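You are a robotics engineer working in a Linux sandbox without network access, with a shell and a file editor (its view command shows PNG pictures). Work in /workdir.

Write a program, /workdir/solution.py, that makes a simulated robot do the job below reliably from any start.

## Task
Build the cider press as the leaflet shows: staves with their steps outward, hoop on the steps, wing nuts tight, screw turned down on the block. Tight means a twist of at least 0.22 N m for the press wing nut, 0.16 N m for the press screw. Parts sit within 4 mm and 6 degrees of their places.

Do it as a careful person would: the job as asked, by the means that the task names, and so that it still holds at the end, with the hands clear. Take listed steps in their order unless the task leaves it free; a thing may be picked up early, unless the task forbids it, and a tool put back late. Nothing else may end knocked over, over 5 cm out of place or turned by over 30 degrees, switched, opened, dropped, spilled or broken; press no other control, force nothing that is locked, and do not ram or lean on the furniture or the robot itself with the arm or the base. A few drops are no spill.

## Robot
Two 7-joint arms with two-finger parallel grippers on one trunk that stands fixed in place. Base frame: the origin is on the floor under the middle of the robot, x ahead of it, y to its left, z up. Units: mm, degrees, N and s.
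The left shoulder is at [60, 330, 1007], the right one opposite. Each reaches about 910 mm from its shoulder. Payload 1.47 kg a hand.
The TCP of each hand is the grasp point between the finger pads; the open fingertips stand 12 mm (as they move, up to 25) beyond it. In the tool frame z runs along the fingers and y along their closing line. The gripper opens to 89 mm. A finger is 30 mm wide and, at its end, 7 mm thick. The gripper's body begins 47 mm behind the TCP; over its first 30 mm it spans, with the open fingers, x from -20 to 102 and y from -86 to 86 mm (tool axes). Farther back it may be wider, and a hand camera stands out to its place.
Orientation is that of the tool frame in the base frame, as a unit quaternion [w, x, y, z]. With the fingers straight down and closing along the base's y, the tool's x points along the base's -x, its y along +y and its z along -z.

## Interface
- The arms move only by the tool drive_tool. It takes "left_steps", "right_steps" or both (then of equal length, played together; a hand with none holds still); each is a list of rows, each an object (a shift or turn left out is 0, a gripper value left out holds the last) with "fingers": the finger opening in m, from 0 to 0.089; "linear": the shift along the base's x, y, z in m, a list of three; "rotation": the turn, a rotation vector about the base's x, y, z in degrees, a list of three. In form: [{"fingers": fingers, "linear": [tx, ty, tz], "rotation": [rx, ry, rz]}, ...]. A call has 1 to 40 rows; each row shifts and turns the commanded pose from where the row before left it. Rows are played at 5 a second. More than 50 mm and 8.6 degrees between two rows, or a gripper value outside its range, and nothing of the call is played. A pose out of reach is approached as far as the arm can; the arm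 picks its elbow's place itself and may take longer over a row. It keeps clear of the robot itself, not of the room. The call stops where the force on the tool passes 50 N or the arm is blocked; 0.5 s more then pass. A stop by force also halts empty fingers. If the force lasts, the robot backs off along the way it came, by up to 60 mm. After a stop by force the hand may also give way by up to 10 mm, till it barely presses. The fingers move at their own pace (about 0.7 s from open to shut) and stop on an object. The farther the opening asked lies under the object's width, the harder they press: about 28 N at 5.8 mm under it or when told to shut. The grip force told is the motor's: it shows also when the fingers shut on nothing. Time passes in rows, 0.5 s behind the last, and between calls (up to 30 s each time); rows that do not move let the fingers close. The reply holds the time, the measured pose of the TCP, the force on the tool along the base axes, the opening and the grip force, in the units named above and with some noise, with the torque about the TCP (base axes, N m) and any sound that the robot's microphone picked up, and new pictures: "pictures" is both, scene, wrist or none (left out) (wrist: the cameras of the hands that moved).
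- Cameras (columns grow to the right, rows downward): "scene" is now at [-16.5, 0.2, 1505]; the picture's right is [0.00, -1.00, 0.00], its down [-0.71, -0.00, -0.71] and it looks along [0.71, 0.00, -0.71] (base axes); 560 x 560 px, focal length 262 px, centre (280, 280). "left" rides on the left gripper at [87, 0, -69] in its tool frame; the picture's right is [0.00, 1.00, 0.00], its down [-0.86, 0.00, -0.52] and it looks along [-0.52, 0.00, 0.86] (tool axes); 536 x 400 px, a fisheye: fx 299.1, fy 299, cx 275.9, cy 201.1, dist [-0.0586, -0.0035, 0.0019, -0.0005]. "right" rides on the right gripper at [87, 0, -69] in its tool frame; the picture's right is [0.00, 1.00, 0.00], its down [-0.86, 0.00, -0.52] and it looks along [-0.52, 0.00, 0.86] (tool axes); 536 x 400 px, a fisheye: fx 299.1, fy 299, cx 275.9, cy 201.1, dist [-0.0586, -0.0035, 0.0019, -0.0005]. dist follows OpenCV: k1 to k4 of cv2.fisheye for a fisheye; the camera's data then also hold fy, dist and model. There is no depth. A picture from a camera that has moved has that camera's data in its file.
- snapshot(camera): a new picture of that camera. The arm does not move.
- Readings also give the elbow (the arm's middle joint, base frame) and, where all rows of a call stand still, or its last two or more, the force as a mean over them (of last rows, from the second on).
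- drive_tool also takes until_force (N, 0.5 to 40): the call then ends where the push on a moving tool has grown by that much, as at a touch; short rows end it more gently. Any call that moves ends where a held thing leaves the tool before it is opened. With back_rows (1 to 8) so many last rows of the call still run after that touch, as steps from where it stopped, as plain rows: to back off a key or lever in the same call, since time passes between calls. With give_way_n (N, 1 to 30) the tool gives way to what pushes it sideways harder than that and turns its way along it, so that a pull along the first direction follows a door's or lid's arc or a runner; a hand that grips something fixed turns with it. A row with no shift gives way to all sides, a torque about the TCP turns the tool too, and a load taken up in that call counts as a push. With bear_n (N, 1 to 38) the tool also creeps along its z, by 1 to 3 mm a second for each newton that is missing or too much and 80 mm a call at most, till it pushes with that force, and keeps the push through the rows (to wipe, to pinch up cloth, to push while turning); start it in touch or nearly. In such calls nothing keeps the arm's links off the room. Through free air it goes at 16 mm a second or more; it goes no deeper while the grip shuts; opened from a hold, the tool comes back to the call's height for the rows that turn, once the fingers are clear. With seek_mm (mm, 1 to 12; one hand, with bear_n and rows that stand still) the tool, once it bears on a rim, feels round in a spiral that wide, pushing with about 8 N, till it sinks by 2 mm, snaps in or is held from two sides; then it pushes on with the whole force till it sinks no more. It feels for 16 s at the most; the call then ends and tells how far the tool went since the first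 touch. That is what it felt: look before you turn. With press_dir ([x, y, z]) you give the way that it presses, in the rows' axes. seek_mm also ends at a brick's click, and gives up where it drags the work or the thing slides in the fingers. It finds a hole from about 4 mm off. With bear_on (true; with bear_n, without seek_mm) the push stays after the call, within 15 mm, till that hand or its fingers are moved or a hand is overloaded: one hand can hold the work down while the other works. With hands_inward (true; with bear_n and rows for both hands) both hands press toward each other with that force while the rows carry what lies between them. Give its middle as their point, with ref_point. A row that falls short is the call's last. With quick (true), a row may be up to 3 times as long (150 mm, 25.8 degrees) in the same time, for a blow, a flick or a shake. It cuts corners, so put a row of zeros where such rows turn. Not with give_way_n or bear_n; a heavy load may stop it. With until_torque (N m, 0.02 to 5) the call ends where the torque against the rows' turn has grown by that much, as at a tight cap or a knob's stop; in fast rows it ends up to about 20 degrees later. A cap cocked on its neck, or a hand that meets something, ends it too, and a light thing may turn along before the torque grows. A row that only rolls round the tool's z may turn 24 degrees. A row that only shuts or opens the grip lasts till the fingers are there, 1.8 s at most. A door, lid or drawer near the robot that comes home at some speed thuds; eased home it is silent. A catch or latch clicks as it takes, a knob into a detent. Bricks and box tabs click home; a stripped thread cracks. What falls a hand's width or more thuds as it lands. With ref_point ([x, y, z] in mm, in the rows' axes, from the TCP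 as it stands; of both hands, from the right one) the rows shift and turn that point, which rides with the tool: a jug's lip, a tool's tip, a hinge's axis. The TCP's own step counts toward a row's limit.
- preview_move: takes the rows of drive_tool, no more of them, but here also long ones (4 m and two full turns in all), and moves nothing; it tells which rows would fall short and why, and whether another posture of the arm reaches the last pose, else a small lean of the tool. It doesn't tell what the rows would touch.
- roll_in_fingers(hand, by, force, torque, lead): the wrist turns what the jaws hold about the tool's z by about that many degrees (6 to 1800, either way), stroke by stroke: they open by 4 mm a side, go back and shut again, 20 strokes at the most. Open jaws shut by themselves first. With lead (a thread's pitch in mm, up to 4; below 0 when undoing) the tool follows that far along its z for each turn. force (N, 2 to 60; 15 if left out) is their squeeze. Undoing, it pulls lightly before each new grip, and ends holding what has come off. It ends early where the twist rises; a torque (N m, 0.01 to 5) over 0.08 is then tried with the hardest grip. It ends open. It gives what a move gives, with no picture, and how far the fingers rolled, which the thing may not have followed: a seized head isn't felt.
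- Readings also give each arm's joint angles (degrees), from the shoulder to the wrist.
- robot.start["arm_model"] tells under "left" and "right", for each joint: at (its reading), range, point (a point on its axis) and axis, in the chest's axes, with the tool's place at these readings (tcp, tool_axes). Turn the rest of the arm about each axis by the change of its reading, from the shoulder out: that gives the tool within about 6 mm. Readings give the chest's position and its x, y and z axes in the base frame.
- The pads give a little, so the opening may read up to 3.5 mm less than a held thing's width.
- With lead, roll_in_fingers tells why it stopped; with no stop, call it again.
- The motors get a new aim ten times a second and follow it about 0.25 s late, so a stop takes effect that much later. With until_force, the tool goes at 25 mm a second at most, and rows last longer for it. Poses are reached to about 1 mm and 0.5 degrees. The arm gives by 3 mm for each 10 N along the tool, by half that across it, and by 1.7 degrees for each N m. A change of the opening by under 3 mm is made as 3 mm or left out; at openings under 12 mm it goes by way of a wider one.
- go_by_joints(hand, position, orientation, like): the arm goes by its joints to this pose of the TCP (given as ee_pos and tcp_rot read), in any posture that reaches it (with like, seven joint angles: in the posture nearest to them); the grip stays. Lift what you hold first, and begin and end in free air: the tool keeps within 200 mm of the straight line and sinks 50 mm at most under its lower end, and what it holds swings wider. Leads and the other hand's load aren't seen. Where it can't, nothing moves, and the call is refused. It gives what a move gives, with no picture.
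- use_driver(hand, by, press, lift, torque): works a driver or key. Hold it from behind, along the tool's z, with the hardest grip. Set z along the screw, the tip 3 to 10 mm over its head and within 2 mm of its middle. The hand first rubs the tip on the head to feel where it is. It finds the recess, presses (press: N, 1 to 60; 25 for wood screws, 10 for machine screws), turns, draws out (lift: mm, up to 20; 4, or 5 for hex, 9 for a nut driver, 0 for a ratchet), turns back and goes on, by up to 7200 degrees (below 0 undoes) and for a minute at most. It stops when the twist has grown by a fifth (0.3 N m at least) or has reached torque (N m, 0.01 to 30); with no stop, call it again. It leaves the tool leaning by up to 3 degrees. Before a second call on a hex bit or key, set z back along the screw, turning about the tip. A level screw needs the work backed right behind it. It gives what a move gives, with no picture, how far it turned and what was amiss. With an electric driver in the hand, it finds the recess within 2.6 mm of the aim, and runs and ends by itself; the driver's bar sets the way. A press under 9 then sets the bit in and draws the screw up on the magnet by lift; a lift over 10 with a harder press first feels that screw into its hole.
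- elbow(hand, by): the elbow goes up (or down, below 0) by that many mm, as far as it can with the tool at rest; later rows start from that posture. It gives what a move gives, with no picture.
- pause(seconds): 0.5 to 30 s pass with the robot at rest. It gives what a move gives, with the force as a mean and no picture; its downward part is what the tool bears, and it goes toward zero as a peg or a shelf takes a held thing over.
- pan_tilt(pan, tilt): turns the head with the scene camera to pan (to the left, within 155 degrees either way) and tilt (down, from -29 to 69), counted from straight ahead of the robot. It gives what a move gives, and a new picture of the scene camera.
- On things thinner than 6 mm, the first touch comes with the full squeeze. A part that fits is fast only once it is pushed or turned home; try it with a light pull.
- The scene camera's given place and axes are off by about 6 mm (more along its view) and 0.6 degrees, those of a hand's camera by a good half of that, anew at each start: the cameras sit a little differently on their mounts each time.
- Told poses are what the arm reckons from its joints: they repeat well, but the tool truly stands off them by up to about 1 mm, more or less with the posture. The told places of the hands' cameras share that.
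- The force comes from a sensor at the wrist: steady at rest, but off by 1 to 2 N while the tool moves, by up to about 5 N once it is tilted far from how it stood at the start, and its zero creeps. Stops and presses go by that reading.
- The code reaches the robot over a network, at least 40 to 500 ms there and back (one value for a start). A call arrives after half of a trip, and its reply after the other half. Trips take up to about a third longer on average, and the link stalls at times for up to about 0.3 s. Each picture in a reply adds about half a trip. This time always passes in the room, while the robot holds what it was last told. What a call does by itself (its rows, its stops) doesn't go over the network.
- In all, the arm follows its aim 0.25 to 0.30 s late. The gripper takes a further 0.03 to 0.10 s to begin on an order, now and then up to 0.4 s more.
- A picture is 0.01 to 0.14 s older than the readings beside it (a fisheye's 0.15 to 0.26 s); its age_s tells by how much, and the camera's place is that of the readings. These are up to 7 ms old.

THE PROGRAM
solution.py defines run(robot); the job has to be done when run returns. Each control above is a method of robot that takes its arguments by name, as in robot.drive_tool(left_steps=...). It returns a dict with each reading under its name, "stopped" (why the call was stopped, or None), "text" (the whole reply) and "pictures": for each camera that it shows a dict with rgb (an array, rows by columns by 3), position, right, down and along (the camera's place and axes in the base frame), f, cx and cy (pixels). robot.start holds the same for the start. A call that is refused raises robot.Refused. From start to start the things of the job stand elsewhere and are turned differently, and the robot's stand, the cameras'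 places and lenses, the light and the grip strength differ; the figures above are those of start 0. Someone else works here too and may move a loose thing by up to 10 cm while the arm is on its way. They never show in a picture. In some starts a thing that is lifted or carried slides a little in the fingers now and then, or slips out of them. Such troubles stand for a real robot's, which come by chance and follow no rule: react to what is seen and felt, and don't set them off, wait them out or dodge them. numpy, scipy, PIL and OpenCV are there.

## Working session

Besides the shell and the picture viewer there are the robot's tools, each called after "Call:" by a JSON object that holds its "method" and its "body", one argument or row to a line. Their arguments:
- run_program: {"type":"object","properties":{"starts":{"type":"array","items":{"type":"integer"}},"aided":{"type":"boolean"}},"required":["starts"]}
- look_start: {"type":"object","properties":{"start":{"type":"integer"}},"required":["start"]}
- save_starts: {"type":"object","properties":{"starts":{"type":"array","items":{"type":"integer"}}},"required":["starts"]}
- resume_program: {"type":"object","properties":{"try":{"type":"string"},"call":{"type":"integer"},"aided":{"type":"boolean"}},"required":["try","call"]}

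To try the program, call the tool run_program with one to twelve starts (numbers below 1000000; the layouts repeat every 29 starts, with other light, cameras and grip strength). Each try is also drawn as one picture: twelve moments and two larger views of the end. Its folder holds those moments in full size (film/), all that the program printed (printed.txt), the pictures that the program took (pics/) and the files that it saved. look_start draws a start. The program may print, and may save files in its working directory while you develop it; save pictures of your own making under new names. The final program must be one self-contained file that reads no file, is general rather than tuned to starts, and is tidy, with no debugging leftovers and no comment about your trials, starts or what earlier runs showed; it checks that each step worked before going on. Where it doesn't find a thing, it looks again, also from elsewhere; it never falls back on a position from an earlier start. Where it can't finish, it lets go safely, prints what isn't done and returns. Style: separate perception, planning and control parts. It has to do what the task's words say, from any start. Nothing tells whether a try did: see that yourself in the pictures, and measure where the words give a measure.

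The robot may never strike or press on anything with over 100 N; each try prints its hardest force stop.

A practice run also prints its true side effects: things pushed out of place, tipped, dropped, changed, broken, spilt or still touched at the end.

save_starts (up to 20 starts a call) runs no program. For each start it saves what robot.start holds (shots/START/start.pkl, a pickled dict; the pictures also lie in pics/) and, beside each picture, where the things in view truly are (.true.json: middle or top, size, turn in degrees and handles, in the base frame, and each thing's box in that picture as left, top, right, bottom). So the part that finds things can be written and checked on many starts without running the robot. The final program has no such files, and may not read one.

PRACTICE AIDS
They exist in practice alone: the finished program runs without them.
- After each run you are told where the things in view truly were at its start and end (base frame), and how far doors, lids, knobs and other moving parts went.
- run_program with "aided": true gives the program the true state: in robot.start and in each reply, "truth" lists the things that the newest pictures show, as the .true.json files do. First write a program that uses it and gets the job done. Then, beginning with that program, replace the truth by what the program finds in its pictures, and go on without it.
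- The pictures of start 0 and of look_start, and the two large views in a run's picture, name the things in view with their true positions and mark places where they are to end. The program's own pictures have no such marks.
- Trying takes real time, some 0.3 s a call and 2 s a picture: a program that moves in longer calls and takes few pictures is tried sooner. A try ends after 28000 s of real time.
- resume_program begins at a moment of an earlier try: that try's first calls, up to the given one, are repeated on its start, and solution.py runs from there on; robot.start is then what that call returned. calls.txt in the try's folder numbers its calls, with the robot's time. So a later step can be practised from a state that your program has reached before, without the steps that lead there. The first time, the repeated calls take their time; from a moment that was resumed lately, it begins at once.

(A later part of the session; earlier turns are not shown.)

Call:
{"method": "run_program", "body": {
  "starts": [0,2,3,4,5,6,7,8],
  "aided": true
}}

```text
start 0: the program ran to its end; ended at 38 s after 29 calls; force stops 0; side effects: none; picture: runs/015_start0/film.png
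truly, at the start (base frame, mm): oak stave middle [565.0, 287.0, 806.0], turned -88.0 degrees; oak stave middle [611.0, 289.0, 806.0], turned -88.0 degrees; oak stave middle [657.0, 291.0, 806.0], turned -88.0 degrees; oak stave middle [567.0, 235.0, 806.0], turned -88.0 degrees; oak stave middle [613.0, 237.0, 806.0], turned -88.0 degrees; oak stave middle [659.0, 239.0, 806.0], turned -88.0 degrees; oak stave middle [574.0, -208.0, 806.0], turned -89.0 degrees; oak stave middle [620.0, -208.0, 806.0], turned -89.0 degrees; oak stave middle [666.0, -207.0, 806.0], turned -89.0 degrees; oak stave middle [575.0, -260.0, 806.0], turned -89.0 degrees; oak stave middle [621.0, -260.0, 806.0], turned -89.0 degrees; oak stave middle [667.0, -259.0, 806.0], turned -89.0 degrees; basket hoop middle [781.0, 311.0, 751.0], turned -91.0 degrees; pressing block middle [862.0, -224.0, 805.0], turned -91.0 degrees; crossbeam middle [570.0, 22.0, 753.0], turned -96.0 degrees; brass collar middle [678.0, 446.0, 744.0], turned -93.0 degrees
truly, at the end (base frame, mm): oak stave middle [565.0, 287.0, 806.0], turned -88.0 degrees; oak stave middle [611.0, 289.0, 806.0], turned -88.0 degrees; oak stave middle [657.0, 291.0, 806.0], turned -88.0 degrees; oak stave middle [567.0, 235.0, 806.0], turned -88.0 degrees; oak stave middle [613.0, 237.0, 806.0], turned -88.0 degrees; oak stave middle [659.0, 239.0, 806.0], turned -88.0 degrees; oak stave middle [574.0, -208.0, 806.0], turned -89.0 degrees; oak stave middle [620.0, -208.0, 806.0], turned -89.0 degrees; oak stave middle [666.0, -207.0, 806.0], turned -89.0 degrees; oak stave middle [575.0, -260.0, 806.0], turned -89.0 degrees; oak stave middle [621.0, -260.0, 806.0], turned -89.0 degrees; oak stave middle [667.0, -259.0,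 806.0], turned -89.0 degrees; basket hoop middle [781.0, 311.0, 751.0], turned -91.0 degrees; pressing block middle [862.0, -224.0, 805.0], turned -91.0 degrees; crossbeam middle [570.0, 22.0, 753.0], turned -96.0 degrees; brass collar middle [678.0, 446.0, 744.0], turned -93.0 degrees
ngles: [-38.0, -27.7, 21.0, 125.7, 17.6, 62.3, -23.0]
left_elbow: [-2.0, 257.9, 1289.0]
right_ee_pos: [372.4, -121.4, 1178.6]
right_tcp_rot: [0.0, 0.0, 1.0, 0.0]
right_contact_force: [-0.3, -0.1, 0.1]
right_wrist_torque: [0.01, -0.04, 0.01]
right_grip_width: 88.9
right_grasp_force: 0.2
right_joint angles: [56.7, -16.9, -17.9, 98.2, -5.1, 97.9, -141.2]
right_elbow: [53.1, -370.0, 1301.8]
chest position: [-0.1, 0.1, 1007.0]
chest axes: [[1.0, 0.0, 0.0001], [0.0, 1.0, 0.0], [-0.0001, 0.0, 1.0]]
head pan, tilt: [0.2, 45.0]
time: 6.8
left_ee_pos: [480.0, 399.8, 1100.2]
left_tcp_rot: [0.001, 0.985, 0.002, 0.172]
left_contact_force: [-0.3, 0.6, 0.2]
left_wrist_torque: [-0.07, -0.03, -0.03]
left_grip_width: 88.9
left_grasp_force: 0.0
left_joint angles: [-37.9, -27.7, 21.0, 125.7, 17.6, 62.2, -23.1]
left_elbow: [-2.0, 257.9, 1289.0]
right_ee_pos: [479.9, -400.4, 1100.3]
right_tcp_rot: [0.0, 0.985, -0.001, 0.174]
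right_contact_force: [-0.3, -0.1, 0.4]
right_wrist_torque: [0.0, -0.03, 0.0]
right_grip_width: 88.9
right_grasp_force: 0.1
right_joint angles: [30.1, -31.6, -32.0, 125.8, -18.0, 62.1, 5.0]
right_elbow: [-25.9, -412.1, 1280.0]
chest position: [-0.1, -0.0, 1007.0]
chest axes: [[1.0, 0.0, 0.0], [0.0, 1.0, 0.0001], [0.0, -0.0001, 1.0]]
head pan, tilt: [0.2, 45.0]
left 0 [ 602.43  393.38 1026.05] 403 [-42.7, -8.0, 35.5, 126.7, 5.7, 28.9, -0.7] [-0.13  0.52  0.15]
left 1 [ 757.97  330.   1013.52] 496 [-29.1, 22.6, 31.4, 102.1, -29.9, 18.0, 20.9] [-0.07  0.2  -0.32]
left 2 [599.81 -38.9  972.28] 474 [28.8, 23.9, 22.1, 103.0, -84.4, 58.7, 114.7] [-0.31 -0.4  -0.38]
left 3 [659.6   39.82 999.78] 452 [-11.1, 18.5, 36.4, 111.9, -42.2, 10.2, 33.1] [0.1  0.38 0.12]
left 4 [677.5  116.92 989.23] 461 [-55.5, 61.5, 82.1, 110.3, -39.6, 21.1, -30.6] [ 0.6   0.38 -0.33]
left 5 [ 556.96   79.07 1026.05] 412 [-75.6, 17.5, 105.9, 123.5, -28.5, 32.4, 16.5] [-0.16 -0.77 -0.45]
right 0 [ 602.43 -393.38 1026.05] 403 [31.3, -8.0, -36.8, 126.4, -13.7, 29.7, 13.4] [-0.23 -0.42 -0.55]
right 1 [ 757.97 -330.   1013.52] 496 [23.7, 21.4, -25.4, 102.3, 23.6, 17.4, -16.8] [-0.07 -0.1  -0.52]
right 2 [599.81  38.9  972.28] 474 [108.0, 63.2, -80.3, 109.1, 16.7, 22.2, 58.1] [-0.41  0.2  -0.38]
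right 3 [659.6  -39.82 999.78] 452 [42.1, 15.1, -15.6, 114.6, 14.6, 6.1, -10.4] [-0.3   0.22  0.02]
right 4 [ 677.5  -116.92  989.23] 461 [-14.0, 19.1, 28.2, 107.2, 65.3, 33.8, -100.0] [ 0.7  -0.08  0.27]
right 5 [ 556.96  -79.07 1026.05] 412 [-1.1, -5.1, 27.1, 124.5, 8.3, 29.2, -9.4] [-0.36  0.47  0.15]

start 2: the program ran to its end; ended at 35 s after 29 calls; force stops 0; side effects: none; picture: runs/015_start2/film.png
truly, at the start (base frame, mm): oak stave middle [546.0, 299.0, 806.0], turned -95.0 degrees; oak stave middle [592.0, 295.0, 806.0], turned -95.0 degrees; oak stave middle [638.0, 291.0, 806.0], turned -95.0 degrees; oak stave middle [541.0, 247.0, 806.0], turned -95.0 degrees; oak stave middle [587.0, 243.0, 806.0], turned -95.0 degrees; oak stave middle [633.0, 239.0, 806.0], turned -95.0 degrees; oak stave middle [593.0, -214.0, 806.0], turned -96.0 degrees; oak stave middle [639.0, -219.0, 806.0], turned -96.0 degrees; oak stave middle [685.0, -223.0, 806.0], turned -96.0 degrees; oak stave middle [588.0, -266.0, 806.0], turned -96.0 degrees; oak stave middle [634.0, -270.0, 806.0], turned -96.0 degrees; oak stave middle [680.0, -275.0, 806.0], turned -96.0 degrees; basket hoop middle [760.0, 316.0, 751.0], turned -93.0 degrees; pressing block middle [806.0, -237.0, 805.0], turned -90.0 degrees; crossbeam middle [577.0, -10.0, 753.0], turned -98.0 degrees; brass collar middle [576.0, 405.0, 744.0], turned -73.0 degrees
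truly, at the end (base frame, mm): oak stave middle [546.0, 299.0, 806.0], turned -95.0 degrees; oak stave middle [592.0, 295.0, 806.0], turned -95.0 degrees; oak stave middle [638.0, 291.0, 806.0], turned -95.0 degrees; oak stave middle [541.0, 247.0, 806.0], turned -95.0 degrees; oak stave middle [587.0, 243.0, 806.0], turned -95.0 degrees; oak stave middle [633.0, 239.0, 806.0], turned -95.0 degrees; oak stave middle [593.0, -214.0, 806.0], turned -96.0 degrees; oak stave middle [639.0, -219.0, 806.0], turned -96.0 degrees; oak stave middle [685.0, -223.0, 806.0], turned -96.0 degrees; oak stave middle [588.0, -266.0, 806.0], turned -96.0 degrees; oak stave middle [634.0, -270.0, 806.0], turned -96.0 degrees; oak stave middle [680.0, -275.0, 806.0], turned -96.0 degrees; basket hoop middle [760.0, 316.0, 751.0], turned -93.0 degrees; pressing block middle [806.0, -237.0, 805.0], turned -90.0 degrees; crossbeam middle [577.0, -10.0, 753.0], turned -98.0 degrees; brass collar middle [576.0, 405.0, 744.0], turned -73.0 degrees
_joint angles: [-38.0, -27.9, 21.0, 125.9, 17.8, 62.0, -23.4]
left_elbow: [-2.0, 257.1, 1289.2]
right_ee_pos: [380.6, -92.3, 1195.5]
right_tcp_rot: [-0.001, 0.0, 1.0, -0.001]
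right_contact_force: [-0.1, 0.0, 0.1]
right_wrist_torque: [-0.01, -0.01, 0.0]
right_grip_width: 88.7
right_grasp_force: 0.0
right_joint angles: [40.0, -10.0, -2.9, 89.7, -0.6, 100.5, -142.9]
right_elbow: [62.1, -332.0, 1305.0]
chest position: [-0.0, -0.0, 1007.0]
chest axes: [[1.0, 0.0, 0.0], [0.0, 1.0, 0.0], [0.0, 0.0, 1.0]]
head pan, tilt: [2.0, 45.9]
time: 6.2
left_ee_pos: [479.6, 399.9, 1099.8]
left_tcp_rot: [0.0, 0.985, -0.001, 0.175]
left_contact_force: [-0.2, -0.5, -0.3]
left_wrist_torque: [0.07, -0.05, 0.04]
left_grip_width: 88.7
left_grasp_force: 0.2
left_joint angles: [-37.9, -28.0, 21.0, 126.0, 17.8, 61.9, -23.5]
left_elbow: [-3.1, 256.9, 1288.9]
right_ee_pos: [480.2, -400.0, 1100.0]
right_tcp_rot: [-0.002, 0.985, 0.0, 0.175]
right_contact_force: [-0.8, 0.2, 0.3]
right_wrist_torque: [-0.04, -0.1, 0.01]
right_grip_width: 88.7
right_grasp_force: 0.1
right_joint angles: [-37.8, -27.8, 20.8, 125.9, 17.8, 61.9, -23.5]
right_elbow: [-1.8, -258.0, 1289.1]
chest position: [-0.0, -0.0, 1007.0]
chest axes: [[1.0, 0.0, 0.0], [0.0, 1.0, 0.0], [0.0, 0.0, 1.0]]
head pan, tilt: [2.0, 45.9]
left 0 [ 602.43  393.38 1026.05] 403 [-43.0, -7.7, 35.9, 126.2, 4.8, 29.5, 0.3] [ 0.57 -0.18 -0.05]
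left 1 [ 757.97  330.   1013.52] 496 [-29.2, 22.8, 31.6, 101.7, -29.6, 18.5, 21.1] [ 0.53 -0.1  -0.02]
left 2 [599.81 -38.9  972.28] 474 [28.1, 23.9, 22.7, 102.8, -83.7, 58.5, 114.2] [-0.31  0.2   0.12]
left 3 [659.6   39.82 999.78] 452 [-11.5, 18.7, 36.9, 111.7, -41.8, 10.7, 33.0] [0.7  0.78 0.32]
left 4 [677.5  116.92 989.23] 461 [-55.3, 61.0, 82.0, 110.1, -39.0, 21.1, -30.4] [ 1.   -0.02  0.57]
left 5 [ 556.96   79.07 1026.05] 412 [-75.3, 17.3, 105.6, 123.1, -28.1, 33.0, 16.3] [ 0.24 -0.27 -0.05]
right 0 [ 602.43 -393.38 1026.05] 403 [-42.7, -8.0, 35.6, 126.6, 5.2, 29.1, 0.4] [-0.13 -0.12 -0.25]
right 1 [ 757.97 -330.   1013.52] 496 [-29.5, 22.6, 31.7, 102.2, -30.0, 17.9, 21.0] [-0.17 -0.3  -0.52]
right 2 [599.81  38.9  972.28] 474 [27.8, 23.8, 23.0, 103.1, -84.1, 58.4, 114.5] [-0.21 -0.2   0.12]
right 3 [659.6  -39.82 999.78] 452 [-11.4, 18.6, 36.7, 111.8, -42.8, 10.6, 33.8] [ 0.6  -1.38  0.52]
right 4 [ 677.5  -116.92  989.23] 461 [-55.5, 61.4, 82.1, 110.2, -39.5, 21.2, -30.0] [ 0.6  -0.28  0.47]
right 5 [ 556.96  -79.07 1026.05] 412 [-75.7, 17.8, 105.9, 123.5, -28.9, 32.5, 16.8] [-0.16 -0.13 -0.15]

start 3: the program ran to its end; ended at 41 s after 29 calls; force stops 0; side effects: none; picture: runs/015_start3/film.png
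truly, at the start (base frame, mm): oak stave middle [578.0, 295.0, 806.0], turned -91.0 degrees; oak stave middle [624.0, 294.0, 806.0], turned -91.0 degrees; oak stave middle [670.0, 294.0, 806.0], turned -91.0 degrees; oak stave middle [577.0, 243.0, 806.0], turned -91.0 degrees; oak stave middle [623.0, 242.0, 806.0], turned -91.0 degrees; oak stave middle [669.0, 242.0, 806.0], turned -91.0 degrees; oak stave middle [599.0, -211.0, 806.0], turned -95.0 degrees; oak stave middle [645.0, -215.0, 806.0], turned -95.0 degrees; oak stave middle [691.0, -219.0, 806.0], turned -95.0 degrees; oak stave middle [595.0, -263.0, 806.0], turned -95.0 degrees; oak stave middle [641.0, -267.0, 806.0], turned -95.0 degrees; oak stave middle [686.0, -271.0, 806.0], turned -95.0 degrees; basket hoop middle [846.0, 342.0, 751.0], turned -91.0 degrees; pressing block middle [805.0, -254.0, 805.0], turned -79.0 degrees; crossbeam middle [592.0, 39.0, 753.0], turned -93.0 degrees; brass collar middle [576.0, 379.0, 744.0], turned -87.0 degrees
truly, at the end (base frame, mm): oak stave middle [578.0, 295.0, 806.0], turned -91.0 degrees; oak stave middle [624.0, 294.0, 806.0], turned -91.0 degrees; oak stave middle [670.0, 294.0, 806.0], turned -91.0 degrees; oak stave middle [577.0, 243.0, 806.0], turned -91.0 degrees; oak stave middle [623.0, 242.0, 806.0], turned -91.0 degrees; oak stave middle [669.0, 242.0, 806.0], turned -91.0 degrees; oak stave middle [599.0, -211.0, 806.0], turned -95.0 degrees; oak stave middle [645.0, -215.0, 806.0], turned -95.0 degrees; oak stave middle [691.0, -219.0, 806.0], turned -95.0 degrees; oak stave middle [595.0, -263.0, 806.0], turned -95.0 degrees; oak stave middle [641.0, -267.0, 806.0], turned -95.0 degrees; oak stave middle [686.0, -271.0,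 806.0], turned -95.0 degrees; basket hoop middle [846.0, 342.0, 751.0], turned -91.0 degrees; pressing block middle [805.0, -254.0, 805.0], turned -79.0 degrees; crossbeam middle [592.0, 39.0, 753.0], turned -93.0 degrees; brass collar middle [576.0, 379.0, 744.0], turned -87.0 degrees
_force: 0.1
left_joint angles: [29.8, -31.5, -31.8, 125.9, -17.6, 62.0, 4.8]
left_elbow: [-26.1, 411.0, 1279.9]
right_ee_pos: [464.0, -651.4, 1128.3]
right_tcp_rot: [0.0, 0.0, 1.0, 0.0]
right_contact_force: [0.7, 0.2, -0.2]
right_wrist_torque: [-0.03, 0.1, 0.01]
right_grip_width: 88.8
right_grasp_force: 0.0
right_joint angles: [-26.4, 9.7, -14.0, 78.8, 2.4, 91.7, 139.9]
right_elbow: [144.0, -385.9, 1287.0]
chest position: [0.1, 0.2, 1007.1]
chest axes: [[1.0, 0.0, 0.0], [0.0, 1.0, 0.0], [0.0, 0.0, 1.0]]
head pan, tilt: [-1.9, 37.1]
time: 7.7
left_ee_pos: [479.8, 399.7, 1099.8]
left_tcp_rot: [0.002, 0.985, 0.0, 0.174]
left_contact_force: [-0.1, 0.1, 0.0]
left_wrist_torque: [-0.02, -0.02, -0.02]
left_grip_width: 88.8
left_grasp_force: 0.1
left_joint angles: [29.8, -31.5, -31.8, 125.9, -17.6, 62.0, 4.7]
left_elbow: [-26.1, 411.0, 1279.9]
right_ee_pos: [480.2, -399.9, 1100.2]
right_tcp_rot: [0.001, 0.985, -0.001, 0.174]
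right_contact_force: [-0.2, 0.7, -0.3]
right_wrist_torque: [-0.08, -0.07, -0.02]
right_grip_width: 88.8
right_grasp_force: 0.0
right_joint angles: [-38.1, -28.0, 21.2, 125.9, 17.8, 61.8, -23.3]
right_elbow: [-1.9, -256.7, 1289.1]
chest position: [0.1, 0.2, 1007.1]
chest axes: [[1.0, 0.0, 0.0], [0.0, 1.0, 0.0], [0.0, 0.0, 1.0]]
head pan, tilt: [-1.9, 37.1]
left 0 [ 602.43  393.38 1026.05] 403 [31.0, -8.0, -36.4, 126.3, -13.4, 29.8, 13.3] [ 0.07  0.22 -0.25]
left 1 [ 757.97  330.   1013.52] 496 [23.1, 21.4, -24.8, 102.3, 22.4, 17.2, -15.5] [0.63 0.6  0.28]
left 2 [599.81 -38.9  972.28] 474 [108.0, 63.7, -80.4, 108.9, 17.2, 22.6, 57.8] [-0.01  0.3  -0.18]
left 3 [659.6   39.82 999.78] 452 [43.7, 15.3, -17.4, 114.2, 14.7, 6.5, -10.2] [ 0.7  -0.42  0.82]
left 4 [677.5  116.92 989.23] 461 [-13.4, 18.9, 27.4, 107.3, 65.8, 33.8, -100.3] [0.5  1.08 0.27]
left 5 [ 556.96   79.07 1026.05] 412 [-0.2, -4.9, 26.2, 124.5, 7.6, 29.0, -9.2] [0.64 0.03 0.15]
right 0 [ 602.43 -393.38 1026.05] 403 [-42.7, -8.1, 35.6, 126.7, 5.6, 29.1, -0.3] [-0.33  0.08  0.25]
right 1 [ 757.97 -330.   1013.52] 496 [-28.9, 22.5, 31.1, 102.1, -29.0, 18.0, 20.3] [-0.07  0.1  -0.22]
right 2 [599.81  38.9  972.28] 474 [29.2, 23.4, 21.3, 103.4, -84.1, 57.7, 114.9] [-0.61 -0.3   0.32]
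right 3 [659.6  -39.82 999.78] 452 [-12.1, 18.9, 37.4, 111.9, -43.7, 10.1, 34.3] [ 0.2  -0.48  0.12]
right 4 [ 677.5  -116.92  989.23] 461 [-55.4, 61.0, 82.0, 110.3, -38.0, 21.0, -31.4] [0.   0.32 0.17]
right 5 [ 556.96  -79.07 1026.05] 412 [-75.2, 17.8, 105.5, 123.2, -28.4, 32.7, 16.4] [-0.16  0.27 -0.05]

start 4: the program ran to its end; ended at 37 s after 29 calls; force stops 0; side effects: none; picture: runs/015_start4/film.png
truly, at the start (base frame, mm): oak stave middle [575.0, 274.0, 806.0], turned -85.0 degrees; oak stave middle [621.0, 279.0, 806.0], turned -85.0 degrees; oak stave middle [667.0, 283.0, 806.0], turned -85.0 degrees; oak stave middle [580.0, 223.0, 806.0], turned -85.0 degrees; oak stave middle [626.0, 227.0, 806.0], turned -85.0 degrees; oak stave middle [671.0, 231.0, 806.0], turned -85.0 degrees; oak stave middle [590.0, -198.0, 806.0], turned -94.0 degrees; oak stave middle [636.0, -201.0, 806.0], turned -94.0 degrees; oak stave middle [682.0, -204.0, 806.0], turned -94.0 degrees; oak stave middle [587.0, -250.0, 806.0], turned -94.0 degrees; oak stave middle [633.0, -253.0, 806.0], turned -94.0 degrees; oak stave middle [679.0, -256.0, 806.0], turned -94.0 degrees; basket hoop middle [795.0, 297.0, 751.0], turned -90.0 degrees; pressing block middle [819.0, -245.0, 805.0], turned -90.0 degrees; crossbeam middle [569.0, 20.0, 753.0], turned -77.0 degrees; brass collar middle [669.0, 440.0, 744.0], turned -57.0 degrees
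truly, at the end (base frame, mm): oak stave middle [575.0, 274.0, 806.0], turned -85.0 degrees; oak stave middle [621.0, 279.0, 806.0], turned -85.0 degrees; oak stave middle [667.0, 283.0, 806.0], turned -85.0 degrees; oak stave middle [580.0, 223.0, 806.0], turned -85.0 degrees; oak stave middle [626.0, 227.0, 806.0], turned -85.0 degrees; oak stave middle [671.0, 231.0, 806.0], turned -85.0 degrees; oak stave middle [590.0, -198.0, 806.0], turned -94.0 degrees; oak stave middle [636.0, -201.0, 806.0], turned -94.0 degrees; oak stave middle [682.0, -204.0, 806.0], turned -94.0 degrees; oak stave middle [587.0, -250.0, 806.0], turned -94.0 degrees; oak stave middle [633.0, -253.0, 806.0], turned -94.0 degrees; oak stave middle [679.0, -256.0, 806.0], turned -94.0 degrees; basket hoop middle [795.0, 297.0, 751.0], turned -90.0 degrees; pressing block middle [819.0, -245.0, 805.0], turned -90.0 degrees; crossbeam middle [569.0, 20.0, 753.0], turned -77.0 degrees; brass collar middle [669.0, 440.0, 744.0], turned -57.0 degrees

left_grasp_force: 0.1
left_joint angles: [-38.0, -27.6, 20.9, 125.5, 17.6, 62.3, -23.3]
left_elbow: [-1.1, 259.0, 1289.1]
right_ee_pos: [455.6, -661.2, 1071.3]
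right_tcp_rot: [0.0, -0.001, 1.0, 0.0]
right_contact_force: [-0.2, 0.1, -0.2]
right_wrist_torque: [-0.01, -0.02, 0.0]
right_grip_width: 88.8
right_grasp_force: 0.1
right_joint angles: [-23.6, 7.7, -17.8, 90.9, 2.4, 81.7, 138.2]
right_elbow: [135.0, -379.9, 1291.2]
chest position: [0.2, -0.1, 1007.2]
chest axes: [[1.0, 0.0, 0.0], [0.0, 1.0, 0.0], [0.0, 0.0, 1.0]]
head pan, tilt: [-1.4, 43.5]
time: 6.4
left_ee_pos: [479.7, 400.1, 1099.8]
left_tcp_rot: [0.001, 0.985, 0.0, 0.172]
left_contact_force: [0.0, -0.1, 0.0]
left_wrist_torque: [0.03, 0.01, -0.01]
left_grip_width: 88.8
left_grasp_force: 0.0
left_joint angles: [-37.8, -27.7, 20.9, 125.7, 17.6, 62.2, -23.4]
left_elbow: [-2.1, 258.0, 1289.0]
right_ee_pos: [479.5, -399.8, 1100.2]
right_tcp_rot: [-0.001, 0.985, 0.0, 0.174]
right_contact_force: [0.4, 0.6, -0.2]
right_wrist_torque: [-0.09, 0.05, -0.02]
right_grip_width: 88.8
right_grasp_force: 0.0
right_joint angles: [29.3, -31.4, -31.4, 125.8, -17.3, 62.0, 4.4]
right_elbow: [-26.0, -410.0, 1281.0]
chest position: [0.2, -0.1, 1007.2]
chest axes: [[1.0, 0.0, 0.0], [0.0, 1.0, 0.0], [0.0, 0.0, 1.0]]
head pan, tilt: [-1.4, 43.5]
left 0 [ 602.43  393.38 1026.05] 403 [-42.8, -8.0, 35.8, 126.6, 5.0, 29.0, 0.4] [0.57 0.02 0.45]
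left 1 [ 757.97  330.   1013.52] 496 [-29.1, 22.6, 31.3, 102.1, -30.4, 17.8, 21.5] [ 0.53  0.1  -0.02]
left 2 [599.81 -38.9  972.28] 474 [28.0, 23.8, 23.0, 103.1, -84.5, 58.7, 114.7] [-0.51 -0.2   0.32]
left 3 [659.6   39.82 999.78] 452 [-11.1, 18.6, 36.3, 111.9, -43.5, 9.8, 34.4] [0.5  0.78 0.22]
left 4 [677.5  116.92 989.23] 461 [-55.5, 60.9, 81.8, 110.5, -38.4, 20.5, -31.3] [0.5  0.48 0.37]
left 5 [ 556.96   79.07 1026.05] 412 [-75.4, 18.0, 105.7, 123.4, -29.7, 32.6, 17.4] [-0.16 -0.27 -0.15]
right 0 [ 602.43 -393.38 1026.05] 403 [32.2, -8.1, -37.5, 126.2, -13.7, 30.0, 13.6] [0.07 0.08 0.15]
right 1 [ 757.97 -330.   1013.52] 496 [24.2, 21.7, -26.0, 102.2, 23.3, 17.4, -15.9] [ 0.83  0.   -0.12]
right 2 [599.81  38.9  972.28] 474 [107.9, 63.8, -80.4, 108.7, 17.4, 22.8, 57.6] [ 0.09  0.8  -0.08]
right 3 [659.6  -39.82 999.78] 452 [43.8, 15.2, -17.4, 114.5, 14.6, 6.2, -10.0] [0.1  0.02 0.92]
right 4 [ 677.5  -116.92  989.23] 461 [-13.4, 19.0, 27.6, 107.2, 65.5, 33.6, -99.8] [0.8  0.42 0.57]
right 5 [ 556.96  -79.07 1026.05] 412 [-0.2, -5.1, 26.3, 124.5, 7.9, 29.1, -9.1] [0.04 0.47 0.65]

start 5: the program ran to its end; ended at 55 s after 29 calls; force stops 0; side effects: none; picture: runs/015_start5/film.png
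truly, at the start (base frame, mm): oak stave middle [546.0, 287.0, 806.0], turned -82.0 degrees; oak stave middle [592.0, 293.0, 806.0], turned -82.0 degrees; oak stave middle [637.0, 300.0, 806.0], turned -82.0 degrees; oak stave middle [554.0, 235.0, 806.0], turned -82.0 degrees; oak stave middle [599.0, 242.0, 806.0], turned -82.0 degrees; oak stave middle [645.0, 249.0, 806.0], turned -82.0 degrees; oak stave middle [572.0, -191.0, 806.0], turned -112.0 degrees; oak stave middle [615.0, -208.0, 806.0], turned -112.0 degrees; oak stave middle [658.0, -226.0, 806.0], turned -112.0 degrees; oak stave middle [553.0, -239.0, 806.0], turned -112.0 degrees; oak stave middle [595.0, -256.0, 806.0], turned -112.0 degrees; oak stave middle [638.0, -274.0, 806.0], turned -112.0 degrees; basket hoop middle [853.0, 333.0, 751.0], turned -70.0 degrees; pressing block middle [775.0, -220.0, 805.0], turned -86.0 degrees; crossbeam middle [562.0, 21.0, 753.0], turned -93.0 degrees; brass collar middle [681.0, 438.0, 744.0], turned -108.0 degrees
truly, at the end (base frame, mm): oak stave middle [546.0, 287.0, 806.0], turned -82.0 degrees; oak stave middle [592.0, 293.0, 806.0], turned -82.0 degrees; oak stave middle [637.0, 300.0, 806.0], turned -82.0 degrees; oak stave middle [554.0, 235.0, 806.0], turned -82.0 degrees; oak stave middle [599.0, 242.0, 806.0], turned -82.0 degrees; oak stave middle [645.0, 249.0, 806.0], turned -82.0 degrees; oak stave middle [572.0, -191.0, 806.0], turned -112.0 degrees; oak stave middle [615.0, -208.0, 806.0], turned -112.0 degrees; oak stave middle [658.0, -226.0, 806.0], turned -112.0 degrees; oak stave middle [553.0, -239.0, 806.0], turned -112.0 degrees; oak stave middle [595.0, -256.0, 806.0], turned -112.0 degrees; oak stave middle [638.0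, -274.0, 806.0], turned -112.0 degrees; basket hoop middle [853.0, 333.0, 751.0], turned -70.0 degrees; pressing block middle [775.0, -220.0, 805.0], turned -86.0 degrees; crossbeam middle [562.0, 21.0, 753.0], turned -93.0 degrees; brass collar middle [681.0, 438.0, 744.0], turned -108.0 degrees
rce: 0.1
left_joint angles: [29.5, -31.2, -31.4, 125.8, -17.8, 61.9, 4.9]
left_elbow: [-24.9, 409.9, 1280.9]
right_ee_pos: [373.8, -117.7, 1186.3]
right_tcp_rot: [0.0, 0.0, 1.0, 0.0]
right_contact_force: [0.0, -0.1, 0.0]
right_wrist_torque: [0.02, 0.0, -0.01]
right_grip_width: 88.8
right_grasp_force: 0.1
right_joint angles: [51.7, -15.3, -13.9, 95.8, -3.7, 99.0, -142.2]
right_elbow: [53.0, -360.0, 1303.1]
chest position: [-0.1, 0.0, 1007.0]
chest axes: [[1.0, 0.0, 0.0], [0.0, 1.0, 0.0], [0.0, 0.0, 1.0]]
head pan, tilt: [3.6, 45.0]
time: 7.2
left_ee_pos: [480.4, 400.3, 1100.3]
left_tcp_rot: [-0.002, 0.985, 0.002, 0.174]
left_contact_force: [-0.3, -0.2, -0.2]
left_wrist_torque: [0.02, -0.06, 0.0]
left_grip_width: 88.8
left_grasp_force: 0.1
left_joint angles: [29.4, -31.3, -31.4, 125.8, -17.8, 61.9, 5.0]
left_elbow: [-26.0, 409.9, 1280.9]
right_ee_pos: [480.1, -400.3, 1100.4]
right_tcp_rot: [0.0, 0.985, -0.002, 0.174]
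right_contact_force: [0.4, -0.3, -0.1]
right_wrist_torque: [0.05, 0.04, 0.0]
right_grip_width: 88.8
right_grasp_force: 0.1
right_joint angles: [-38.0, -27.8, 21.0, 125.8, 17.7, 62.1, -23.2]
right_elbow: [-1.9, -258.0, 1288.9]
chest position: [-0.1, 0.0, 1007.0]
chest axes: [[1.0, 0.0, 0.0], [0.0, 1.0, 0.0], [0.0, 0.0, 1.0]]
head pan, tilt: [3.6, 45.0]
left 0 [ 602.43  393.38 1026.05] 403 [31.1, -7.9, -36.6, 126.2, -12.3, 29.9, 12.3] [-0.03  0.02 -0.45]
left 1 [ 757.97  330.   1013.52] 496 [23.2, 21.4, -24.8, 102.3, 24.6, 17.4, -18.0] [ 0.23  0.   -0.52]
left 2 [599.81 -38.9  972.28] 474 [108.2, 64.0, -80.6, 109.4, 18.9, 22.0, 56.1] [-0.51  0.3  -0.48]
left 3 [659.6   39.82 999.78] 452 [42.3, 15.2, -15.8, 114.4, 16.6, 6.2, -12.2] [0.5  0.58 0.12]
left 4 [677.5  116.92 989.23] 461 [-11.9, 18.8, 25.6, 107.2, 66.4, 34.8, -100.8] [-0.6  -0.82 -0.73]
left 5 [ 556.96   79.07 1026.05] 412 [1.4, -5.0, 24.7, 124.6, 8.3, 29.2, -9.9] [-0.76 -0.67 -0.45]
right 0 [ 602.43 -393.38 1026.05] 403 [-42.6, -7.9, 35.5, 126.5, 5.5, 29.3, -0.4] [-0.03 -0.22 -0.75]
right 1 [ 757.97 -330.   1013.52] 496 [-29.2, 22.7, 31.5, 101.9, -29.4, 18.3, 20.7] [ 0.43 -0.3  -0.62]
right 2 [599.81  38.9  972.28] 474 [28.3, 23.8, 22.6, 103.1, -84.1, 58.4, 114.6] [-0.71 -0.3  -0.38]
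right 3 [659.6  -39.82 999.78] 452 [-11.2, 18.6, 36.5, 111.9, -42.5, 10.3, 33.4] [-0.1  -0.38 -0.38]
right 4 [ 677.5  -116.92  989.23] 461 [-55.5, 61.1, 81.9, 110.5, -39.0, 20.8, -30.4] [-0.1  -0.48 -0.43]
right 5 [ 556.96  -79.07 1026.05] 412 [-75.5, 17.5, 105.7, 123.4, -27.9, 32.4, 16.1] [0.14 0.87 0.05]

start 6: the program ran to its end; ended at 37 s after 29 calls; force stops 0; side effects: none; picture: runs/015_start6/film.png
truly, at the start (base frame, mm): oak stave middle [565.0, 287.0, 806.0], turned -109.0 degrees; oak stave middle [608.0, 272.0, 806.0], turned -109.0 degrees; oak stave middle [652.0, 257.0, 806.0], turned -109.0 degrees; oak stave middle [548.0, 237.0, 806.0], turned -109.0 degrees; oak stave middle [592.0, 223.0, 806.0], turned -109.0 degrees; oak stave middle [635.0, 208.0, 806.0], turned -109.0 degrees; oak stave middle [558.0, -206.0, 806.0], turned -105.0 degrees; oak stave middle [603.0, -218.0, 806.0], turned -105.0 degrees; oak stave middle [647.0, -229.0, 806.0], turned -105.0 degrees; oak stave middle [545.0, -256.0, 806.0], turned -105.0 degrees; oak stave middle [589.0, -268.0, 806.0], turned -105.0 degrees; oak stave middle [634.0, -280.0, 806.0], turned -105.0 degrees; basket hoop middle [851.0, 314.0, 751.0], turned -79.0 degrees; pressing block middle [782.0, -247.0, 805.0], turned -96.0 degrees; crossbeam middle [584.0, 11.0, 753.0], turned -100.0 degrees; brass collar middle [534.0, 402.0, 744.0], turned -77.0 degrees
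truly, at the end (base frame, mm): oak stave middle [565.0, 287.0, 806.0], turned -109.0 degrees; oak stave middle [608.0, 272.0, 806.0], turned -109.0 degrees; oak stave middle [652.0, 257.0, 806.0], turned -109.0 degrees; oak stave middle [548.0, 237.0, 806.0], turned -109.0 degrees; oak stave middle [592.0, 223.0, 806.0], turned -109.0 degrees; oak stave middle [635.0, 208.0, 806.0], turned -109.0 degrees; oak stave middle [558.0, -206.0, 806.0], turned -105.0 degrees; oak stave middle [603.0, -218.0, 806.0], turned -105.0 degrees; oak stave middle [647.0, -229.0, 806.0], turned -105.0 degrees; oak stave middle [545.0, -256.0, 806.0], turned -105.0 degrees; oak stave middle [589.0, -268.0, 806.0], turned -105.0 degrees; oak stave middle [634.0, -280.0, 806.0], turned -105.0 degrees; basket hoop middle [851.0, 314.0, 751.0], turned -79.0 degrees; pressing block middle [782.0, -247.0, 805.0], turned -96.0 degrees; crossbeam middle [584.0, 11.0, 753.0], turned -100.0 degrees; brass collar middle [534.0, 402.0, 744.0], turned -77.0 degrees
0.1
left_joint angles: [-38.0, -27.8, 21.1, 125.7, 17.6, 62.2, -23.2]
left_elbow: [-2.0, 257.8, 1288.9]
right_ee_pos: [370.5, -126.6, 1156.2]
right_tcp_rot: [-0.001, 0.001, 1.0, -0.001]
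right_contact_force: [-0.1, -0.1, 0.1]
right_wrist_torque: [0.01, -0.02, 0.0]
right_grip_width: 88.9
right_grasp_force: 0.0
right_joint angles: [59.8, -19.4, -20.3, 103.8, -6.7, 94.7, -139.9]
right_elbow: [50.0, -383.0, 1300.0]
chest position: [0.0, 0.1, 1007.1]
chest axes: [[1.0, 0.0, 0.0], [0.0, 1.0, 0.0], [0.0, 0.0, 1.0]]
head pan, tilt: [1.0, 36.9]
time: 7.4
left_ee_pos: [479.8, 399.7, 1100.1]
left_tcp_rot: [0.0, 0.985, 0.0, 0.172]
left_contact_force: [-0.1, -0.1, -0.1]
left_wrist_torque: [0.01, -0.04, 0.01]
left_grip_width: 88.9
left_grasp_force: 0.2
left_joint angles: [-37.9, -27.8, 21.1, 125.7, 17.5, 62.2, -23.3]
left_elbow: [-2.0, 257.8, 1288.9]
right_ee_pos: [480.3, -400.2, 1100.3]
right_tcp_rot: [0.0, 0.985, 0.0, 0.172]
right_contact_force: [0.0, 0.1, -0.3]
right_wrist_torque: [-0.02, -0.02, 0.01]
right_grip_width: 88.9
right_grasp_force: 0.0
right_joint angles: [30.2, -31.3, -32.0, 125.5, -17.8, 62.3, 4.8]
right_elbow: [-25.0, -411.1, 1279.9]
chest position: [0.0, 0.1, 1007.1]
chest axes: [[1.0, 0.0, 0.0], [0.0, 1.0, 0.0], [0.0, 0.0, 1.0]]
head pan, tilt: [1.0, 36.9]
left 0 [ 602.43  393.38 1026.05] 403 [-42.9, -7.9, 35.8, 126.5, 5.2, 29.0, 0.2] [0.67 0.42 0.15]
left 1 [ 757.97  330.   1013.52] 496 [-29.1, 22.7, 31.2, 102.0, -29.7, 17.9, 21.1] [ 0.73  0.5  -0.02]
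left 2 [599.81 -38.9  972.28] 474 [28.6, 23.7, 22.1, 103.1, -84.0, 58.2, 114.8] [-0.01  0.2  -0.58]
left 3 [659.6   39.82 999.78] 452 [-10.9, 18.6, 36.1, 112.0, -42.6, 9.7, 33.6] [ 0.6   0.08 -0.28]
left 4 [677.5  116.92 989.23] 461 [-55.6, 61.4, 82.0, 110.4, -39.4, 20.8, -30.1] [ 0.    0.38 -0.33]
left 5 [ 556.96   79.07 1026.05] 412 [-75.6, 17.3, 105.7, 123.4, -28.6, 32.4, 16.7] [ 0.44 -0.27 -0.35]
right 0 [ 602.43 -393.38 1026.05] 403 [31.1, -8.3, -36.5, 126.7, -14.2, 29.5, 14.1] [-0.83  0.08 -0.05]
right 1 [ 757.97 -330.   1013.52] 496 [23.7, 21.2, -25.2, 102.8, 23.6, 16.7, -16.7] [-0.27 -0.1   0.48]
right 2 [599.81  38.9  972.28] 474 [108.3, 64.1, -80.7, 109.1, 18.6, 22.5, 56.9] [-0.91  0.1   0.02]
right 3 [659.6  -39.82 999.78] 452 [43.6, 15.0, -17.0, 114.9, 15.3, 5.6, -10.4] [-0.9   0.22  0.52]
right 4 [ 677.5  -116.92  989.23] 461 [-13.9, 18.9, 27.9, 107.5, 66.3, 33.9, -100.5] [-0.3  -0.18  0.37]
right 5 [ 556.96  -79.07 1026.05] 412 [-1.1, -5.3, 27.1, 124.9, 8.8, 28.5, -9.8] [-0.26  0.07  0.75]

start 7: the program ran to its end; ended at 46 s after 29 calls; force stops 0; side effects: none; picture: runs/015_start7/film.png
truly, at the start (base frame, mm): oak stave middle [577.0, 296.0, 806.0], turned -90.0 degrees; oak stave middle [623.0, 296.0, 806.0], turned -90.0 degrees; oak stave middle [669.0, 296.0, 806.0], turned -90.0 degrees; oak stave middle [577.0, 244.0, 806.0], turned -90.0 degrees; oak stave middle [623.0, 244.0, 806.0], turned -90.0 degrees; oak stave middle [669.0, 244.0, 806.0], turned -90.0 degrees; oak stave middle [560.0, -172.0, 806.0], turned -96.0 degrees; oak stave middle [606.0, -176.0, 806.0], turned -96.0 degrees; oak stave middle [652.0, -181.0, 806.0], turned -96.0 degrees; oak stave middle [555.0, -223.0, 806.0], turned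 -96.0 degrees; oak stave middle [601.0, -228.0, 806.0], turned -96.0 degrees; oak stave middle [646.0, -233.0, 806.0], turned -96.0 degrees; basket hoop middle [799.0, 317.0, 751.0], turned -93.0 degrees; pressing block middle [811.0, -242.0, 805.0], turned -59.0 degrees; crossbeam middle [557.0, 39.0, 753.0], turned -88.0 degrees; brass collar middle [568.0, 357.0, 744.0], turned -102.0 degrees
truly, at the end (base frame, mm): oak stave middle [577.0, 296.0, 806.0], turned -90.0 degrees; oak stave middle [623.0, 296.0, 806.0], turned -90.0 degrees; oak stave middle [669.0, 296.0, 806.0], turned -90.0 degrees; oak stave middle [577.0, 244.0, 806.0], turned -90.0 degrees; oak stave middle [623.0, 244.0, 806.0], turned -90.0 degrees; oak stave middle [669.0, 244.0, 806.0], turned -90.0 degrees; oak stave middle [560.0, -172.0, 806.0], turned -96.0 degrees; oak stave middle [606.0, -176.0, 806.0], turned -96.0 degrees; oak stave middle [652.0, -181.0, 806.0], turned -96.0 degrees; oak stave middle [555.0, -223.0, 806.0], turned -96.0 degrees; oak stave middle [601.0, -228.0, 806.0], turned -96.0 degrees; oak stave middle [646.0, -233.0, 806.0], turned -96.0 degrees; basket hoop middle [799.0, 317.0, 751.0], turned -93.0 degrees; pressing block middle [811.0, -242.0, 805.0], turned -59.0 degrees; crossbeam middle [557.0, 39.0, 753.0], turned -88.0 degrees; brass collar middle [568.0, 357.0, 744.0], turned -102.0 degrees
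 0.0
left_joint angles: [30.2, -31.7, -31.9, 125.9, -18.3, 62.1, 5.5]
left_elbow: [-25.9, 411.9, 1279.9]
right_ee_pos: [379.8, -95.0, 1192.4]
right_tcp_rot: [-0.001, 0.001, 1.0, 0.0]
right_contact_force: [0.2, 0.0, -0.1]
right_wrist_torque: [0.0, 0.03, 0.0]
right_grip_width: 88.8
right_grasp_force: 0.0
right_joint angles: [40.7, -10.8, -3.7, 91.0, -0.6, 99.9, -143.0]
right_elbow: [60.1, -335.0, 1304.9]
chest position: [0.0, -0.1, 1006.8]
chest axes: [[1.0, 0.0, 0.0], [0.0, 1.0, 0.0], [0.0, 0.0, 1.0]]
head pan, tilt: [0.2, 45.3]
time: 7.3
left_ee_pos: [479.8, 399.9, 1100.3]
left_tcp_rot: [-0.002, 0.985, 0.001, 0.174]
left_contact_force: [-0.2, -0.3, -0.4]
left_wrist_torque: [0.05, -0.06, 0.01]
left_grip_width: 88.8
left_grasp_force: 0.1
left_joint angles: [30.3, -31.7, -31.9, 125.9, -18.4, 62.1, 5.4]
left_elbow: [-25.9, 411.9, 1279.9]
right_ee_pos: [480.1, -400.1, 1100.3]
right_tcp_rot: [-0.001, 0.985, 0.001, 0.171]
right_contact_force: [0.0, 0.0, -0.2]
right_wrist_torque: [0.0, 0.0, 0.0]
right_grip_width: 88.8
right_grasp_force: 0.1
right_joint angles: [-37.9, -27.5, 20.9, 125.5, 17.6, 62.4, -23.4]
right_elbow: [-1.2, -258.9, 1289.1]
chest position: [0.0, -0.1, 1006.8]
chest axes: [[1.0, 0.0, 0.0], [0.0, 1.0, 0.0], [0.0, 0.0, 1.0]]
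head pan, tilt: [0.2, 45.3]
left 0 [ 602.43  393.38 1026.05] 403 [32.1, -8.0, -37.6, 126.3, -12.7, 29.6, 12.4] [ 0.37  0.12 -0.05]
left 1 [ 757.97  330.   1013.52] 496 [24.0, 21.5, -25.7, 102.5, 24.8, 17.0, -17.7] [ 0.13  0.1  -0.52]
left 2 [599.81 -38.9  972.28] 474 [108.2, 64.0, -80.6, 109.2, 19.1, 22.2, 56.2] [-0.61 -0.3  -0.08]
left 3 [659.6   39.82 999.78] 452 [43.3, 15.3, -16.9, 114.2, 16.8, 6.5, -12.2] [0.7  0.18 0.02]
left 4 [677.5  116.92 989.23] 461 [-10.6, 18.7, 24.0, 106.9, 66.3, 35.3, -100.4] [ 0.1  -0.12  0.17]
left 5 [ 556.96   79.07 1026.05] 412 [2.6, -4.9, 23.5, 124.4, 8.2, 29.3, -9.8] [-0.16 -0.67  0.25]
right 0 [ 602.43 -393.38 1026.05] 403 [-42.6, -7.9, 35.5, 126.6, 5.1, 29.1, -0.3] [ 0.07 -0.02 -0.25]
right 1 [ 757.97 -330.   1013.52] 496 [-29.1, 22.6, 31.5, 101.8, -29.2, 18.6, 20.3] [-0.07 -0.2  -0.22]
right 2 [599.81  38.9  972.28] 474 [28.6, 23.7, 22.1, 103.0, -83.6, 58.1, 114.0] [-0.21 -0.2   0.22]
right 3 [659.6  -39.82 999.78] 452 [-10.7, 18.5, 36.1, 111.9, -41.8, 10.2, 32.7] [-0.4   0.82  0.02]
right 4 [ 677.5  -116.92  989.23] 461 [-55.3, 60.8, 81.9, 110.1, -38.6, 21.2, -30.9] [ 0.7  -0.28  0.27]
right 5 [ 556.96  -79.07 1026.05] 412 [-75.5, 17.2, 105.7, 123.2, -27.9, 32.8, 15.5] [-0.16  0.37 -0.15]

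start 8: the program ran to its end; ended at 43 s after 29 calls; force stops 0; side effects: none; picture: runs/015_start8/film.png
truly, at the start (base frame, mm): oak stave middle [535.0, 281.0, 806.0], turned -88.0 degrees; oak stave middle [581.0, 282.0, 806.0], turned -88.0 degrees; oak stave middle [627.0, 284.0, 806.0], turned -88.0 degrees; oak stave middle [537.0, 229.0, 806.0], turned -88.0 degrees; oak stave middle [583.0, 230.0, 806.0], turned -88.0 degrees; oak stave middle [629.0, 232.0, 806.0], turned -88.0 degrees; oak stave middle [545.0, -207.0, 806.0], turned -80.0 degrees; oak stave middle [591.0, -199.0, 806.0], turned -80.0 degrees; oak stave middle [636.0, -191.0, 806.0], turned -80.0 degrees; oak stave middle [554.0, -259.0, 806.0], turned -80.0 degrees; oak stave middle [600.0, -250.0, 806.0], turned -80.0 degrees; oak stave middle [645.0, -242.0, 806.0], turned -80.0 degrees; basket hoop middle [922.0, 297.0, 751.0], turned -87.0 degrees; pressing block middle [788.0, -242.0, 805.0], turned -88.0 degrees; crossbeam middle [603.0, 2.0, 753.0], turned -87.0 degrees; brass collar middle [585.0, 408.0, 744.0], turned -66.0 degrees
truly, at the end (base frame, mm): oak stave middle [535.0, 281.0, 806.0], turned -88.0 degrees; oak stave middle [581.0, 282.0, 806.0], turned -88.0 degrees; oak stave middle [627.0, 284.0, 806.0], turned -88.0 degrees; oak stave middle [537.0, 229.0, 806.0], turned -88.0 degrees; oak stave middle [583.0, 230.0, 806.0], turned -88.0 degrees; oak stave middle [629.0, 232.0, 806.0], turned -88.0 degrees; oak stave middle [545.0, -207.0, 806.0], turned -80.0 degrees; oak stave middle [591.0, -199.0, 806.0], turned -80.0 degrees; oak stave middle [636.0, -191.0, 806.0], turned -80.0 degrees; oak stave middle [554.0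, -259.0, 806.0], turned -80.0 degrees; oak stave middle [600.0, -250.0, 806.0], turned -80.0 degrees; oak stave middle [645.0, -242.0, 806.0], turned -80.0 degrees; basket hoop middle [922.0, 297.0, 751.0], turned -87.0 degrees; pressing block middle [788.0, -242.0, 805.0], turned -88.0 degrees; crossbeam middle [603.0, 2.0, 753.0], turned -87.0 degrees; brass collar middle [585.0, 408.0, 744.0], turned -66.0 degrees
left_joint angles: [30.0, -31.5, -31.8, 125.9, -18.2, 62.0, 5.2]
left_elbow: [-25.9, 411.1, 1280.1]
right_ee_pos: [360.2, -153.5, 1157.0]
right_tcp_rot: [0.0, 0.0, 1.0, 0.0]
right_contact_force: [-0.4, 0.3, -0.1]
right_wrist_torque: [-0.04, -0.06, 0.0]
right_grip_width: 88.7
right_grasp_force: 0.0
right_joint angles: [61.2, -24.7, -22.0, 107.3, -9.1, 95.7, -139.8]
right_elbow: [40.0, -408.0, 1293.8]
chest position: [-0.1, 0.1, 1007.0]
chest axes: [[1.0, 0.0001, 0.0], [-0.0001, 1.0, 0.0], [0.0, 0.0, 1.0]]
head pan, tilt: [2.1, 36.5]
time: 6.9
left_ee_pos: [479.7, 399.9, 1100.5]
left_tcp_rot: [-0.002, 0.985, 0.0, 0.174]
left_contact_force: [-0.2, 0.0, 0.3]
left_wrist_torque: [0.02, 0.01, 0.01]
left_grip_width: 88.7
left_grasp_force: 0.1
left_joint angles: [30.0, -31.6, -31.7, 125.9, -18.2, 62.1, 5.1]
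left_elbow: [-25.9, 411.9, 1279.9]
right_ee_pos: [479.8, -399.9, 1099.9]
right_tcp_rot: [0.0, 0.985, 0.001, 0.174]
right_contact_force: [-0.8, 0.0, -0.4]
right_wrist_torque: [0.0, -0.12, 0.01]
right_grip_width: 88.7
right_grasp_force: 0.1
right_joint angles: [-38.3, -27.9, 21.2, 125.9, 17.9, 62.0, -23.7]
right_elbow: [-1.8, -256.9, 1289.0]
chest position: [-0.1, 0.1, 1007.0]
chest axes: [[1.0, 0.0, 0.0], [0.0, 1.0, 0.0], [0.0, 0.0, 1.0]]
head pan, tilt: [2.1, 36.5]
left 0 [ 602.43  393.38 1026.05] 403 [31.7, -7.9, -37.1, 126.3, -13.2, 29.7, 13.0] [ 0.47 -0.28 -0.25]
left 1 [ 757.97  330.   1013.52] 496 [24.0, 21.6, -25.8, 102.2, 24.5, 17.5, -17.6] [ 0.23  0.4  -0.82]
left 2 [599.81 -38.9  972.28] 474 [108.1, 64.3, -80.7, 109.1, 19.8, 22.3, 55.8] [-0.11  0.1  -0.38]
left 3 [659.6   39.82 999.78] 452 [43.5, 15.3, -16.9, 114.3, 17.0, 6.2, -12.3] [ 0.1  -0.32  0.12]
left 4 [677.5  116.92 989.23] 461 [-10.7, 18.7, 24.3, 107.0, 66.8, 34.7, -100.5] [ 1.1  -0.02 -0.03]
left 5 [ 556.96   79.07 1026.05] 412 [2.5, -4.9, 23.6, 124.6, 7.9, 28.9, -9.4] [ 0.44 -0.17  0.05]
right 0 [ 602.43 -393.38 1026.05] 403 [-43.1, -8.1, 36.0, 126.7, 5.9, 29.0, -0.3] [-0.23  0.08 -0.05]
right 1 [ 757.97 -330.   1013.52] 496 [-29.5, 22.7, 31.8, 101.9, -30.2, 18.2, 21.5] [ 0.33 -0.7  -0.32]
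right 2 [599.81  38.9  972.28] 474 [27.9, 23.7, 23.0, 103.2, -84.3, 58.6, 114.9] [-0.81 -0.3   0.12]
right 3 [659.6  -39.82 999.78] 452 [-11.2, 18.6, 36.6, 111.8, -43.1, 10.4, 34.4] [-0.3   0.02 -0.08]
right 4 [ 677.5  -116.92  989.23] 461 [-55.5, 61.0, 82.0, 110.3, -39.2, 21.0, -30.1] [ 0.5  -0.08  0.67]
right 5 [ 556.96  -79.07 1026.05] 412 [-75.6, 17.6, 105.8, 123.3, -28.3, 32.5, 16.5] [0.14 0.07 0.45]
```

```bash
cd /workdir; ls runs; cat runs/015_start0/printed.txt | tail -14
```

```text
002_start1
003_start1
004_start1
005_start1
006_start1
007_start1
008_start1
009_start1
010_start1
011_start1
012_start1
013_start1
014_start1
015_start0
015_start2
015_start3
015_start4
015_start5
015_start6
015_start7
015_start8
chest axes: [[1.0, 0.0, 0.0], [0.0, 1.0, 0.0001], [0.0, -0.0001, 1.0]]
head pan, tilt: [0.2, 45.0]
left 0 [ 602.43  393.38 1026.05] 403 [-42.7, -8.0, 35.5, 126.7, 5.7, 28.9, -0.7] [-0.13  0.52  0.15]
left 1 [ 757.97  330.   1013.52] 496 [-29.1, 22.6, 31.4, 102.1, -29.9, 18.0, 20.9] [-0.07  0.2  -0.32]
left 2 [599.81 -38.9  972.28] 474 [28.8, 23.9, 22.1, 103.0, -84.4, 58.7, 114.7] [-0.31 -0.4  -0.38]
left 3 [659.6   39.82 999.78] 452 [-11.1, 18.5, 36.4, 111.9, -42.2, 10.2, 33.1] [0.1  0.38 0.12]
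left 4 [677.5  116.92 989.23] 461 [-55.5, 61.5, 82.1, 110.3, -39.6, 21.1, -30.6] [ 0.6   0.38 -0.33]
left 5 [ 556.96   79.07 1026.05] 412 [-75.6, 17.5, 105.9, 123.5, -28.5, 32.4, 16.5] [-0.16 -0.77 -0.45]
right 0 [ 602.43 -393.38 1026.05] 403 [31.3, -8.0, -36.8, 126.4, -13.7, 29.7, 13.4] [-0.23 -0.42 -0.55]
right 1 [ 757.97 -330.   1013.52] 496 [23.7, 21.4, -25.4, 102.3, 23.6, 17.4, -16.8] [-0.07 -0.1  -0.52]
right 2 [599.81  38.9  972.28] 474 [108.0, 63.2, -80.3, 109.1, 16.7, 22.2, 58.1] [-0.41  0.2  -0.38]
right 3 [659.6  -39.82 999.78] 452 [42.1, 15.1, -15.6, 114.6, 14.6, 6.1, -10.4] [-0.3   0.22  0.02]
right 4 [ 677.5  -116.92  989.23] 461 [-14.0, 19.1, 28.2, 107.2, 65.3, 33.8, -100.0] [ 0.7  -0.08  0.27]
right 5 [ 556.96  -79.07 1026.05] 412 [-1.1, -5.1, 27.1, 124.5, 8.3, 29.2, -9.4] [-0.36  0.47  0.15]
```

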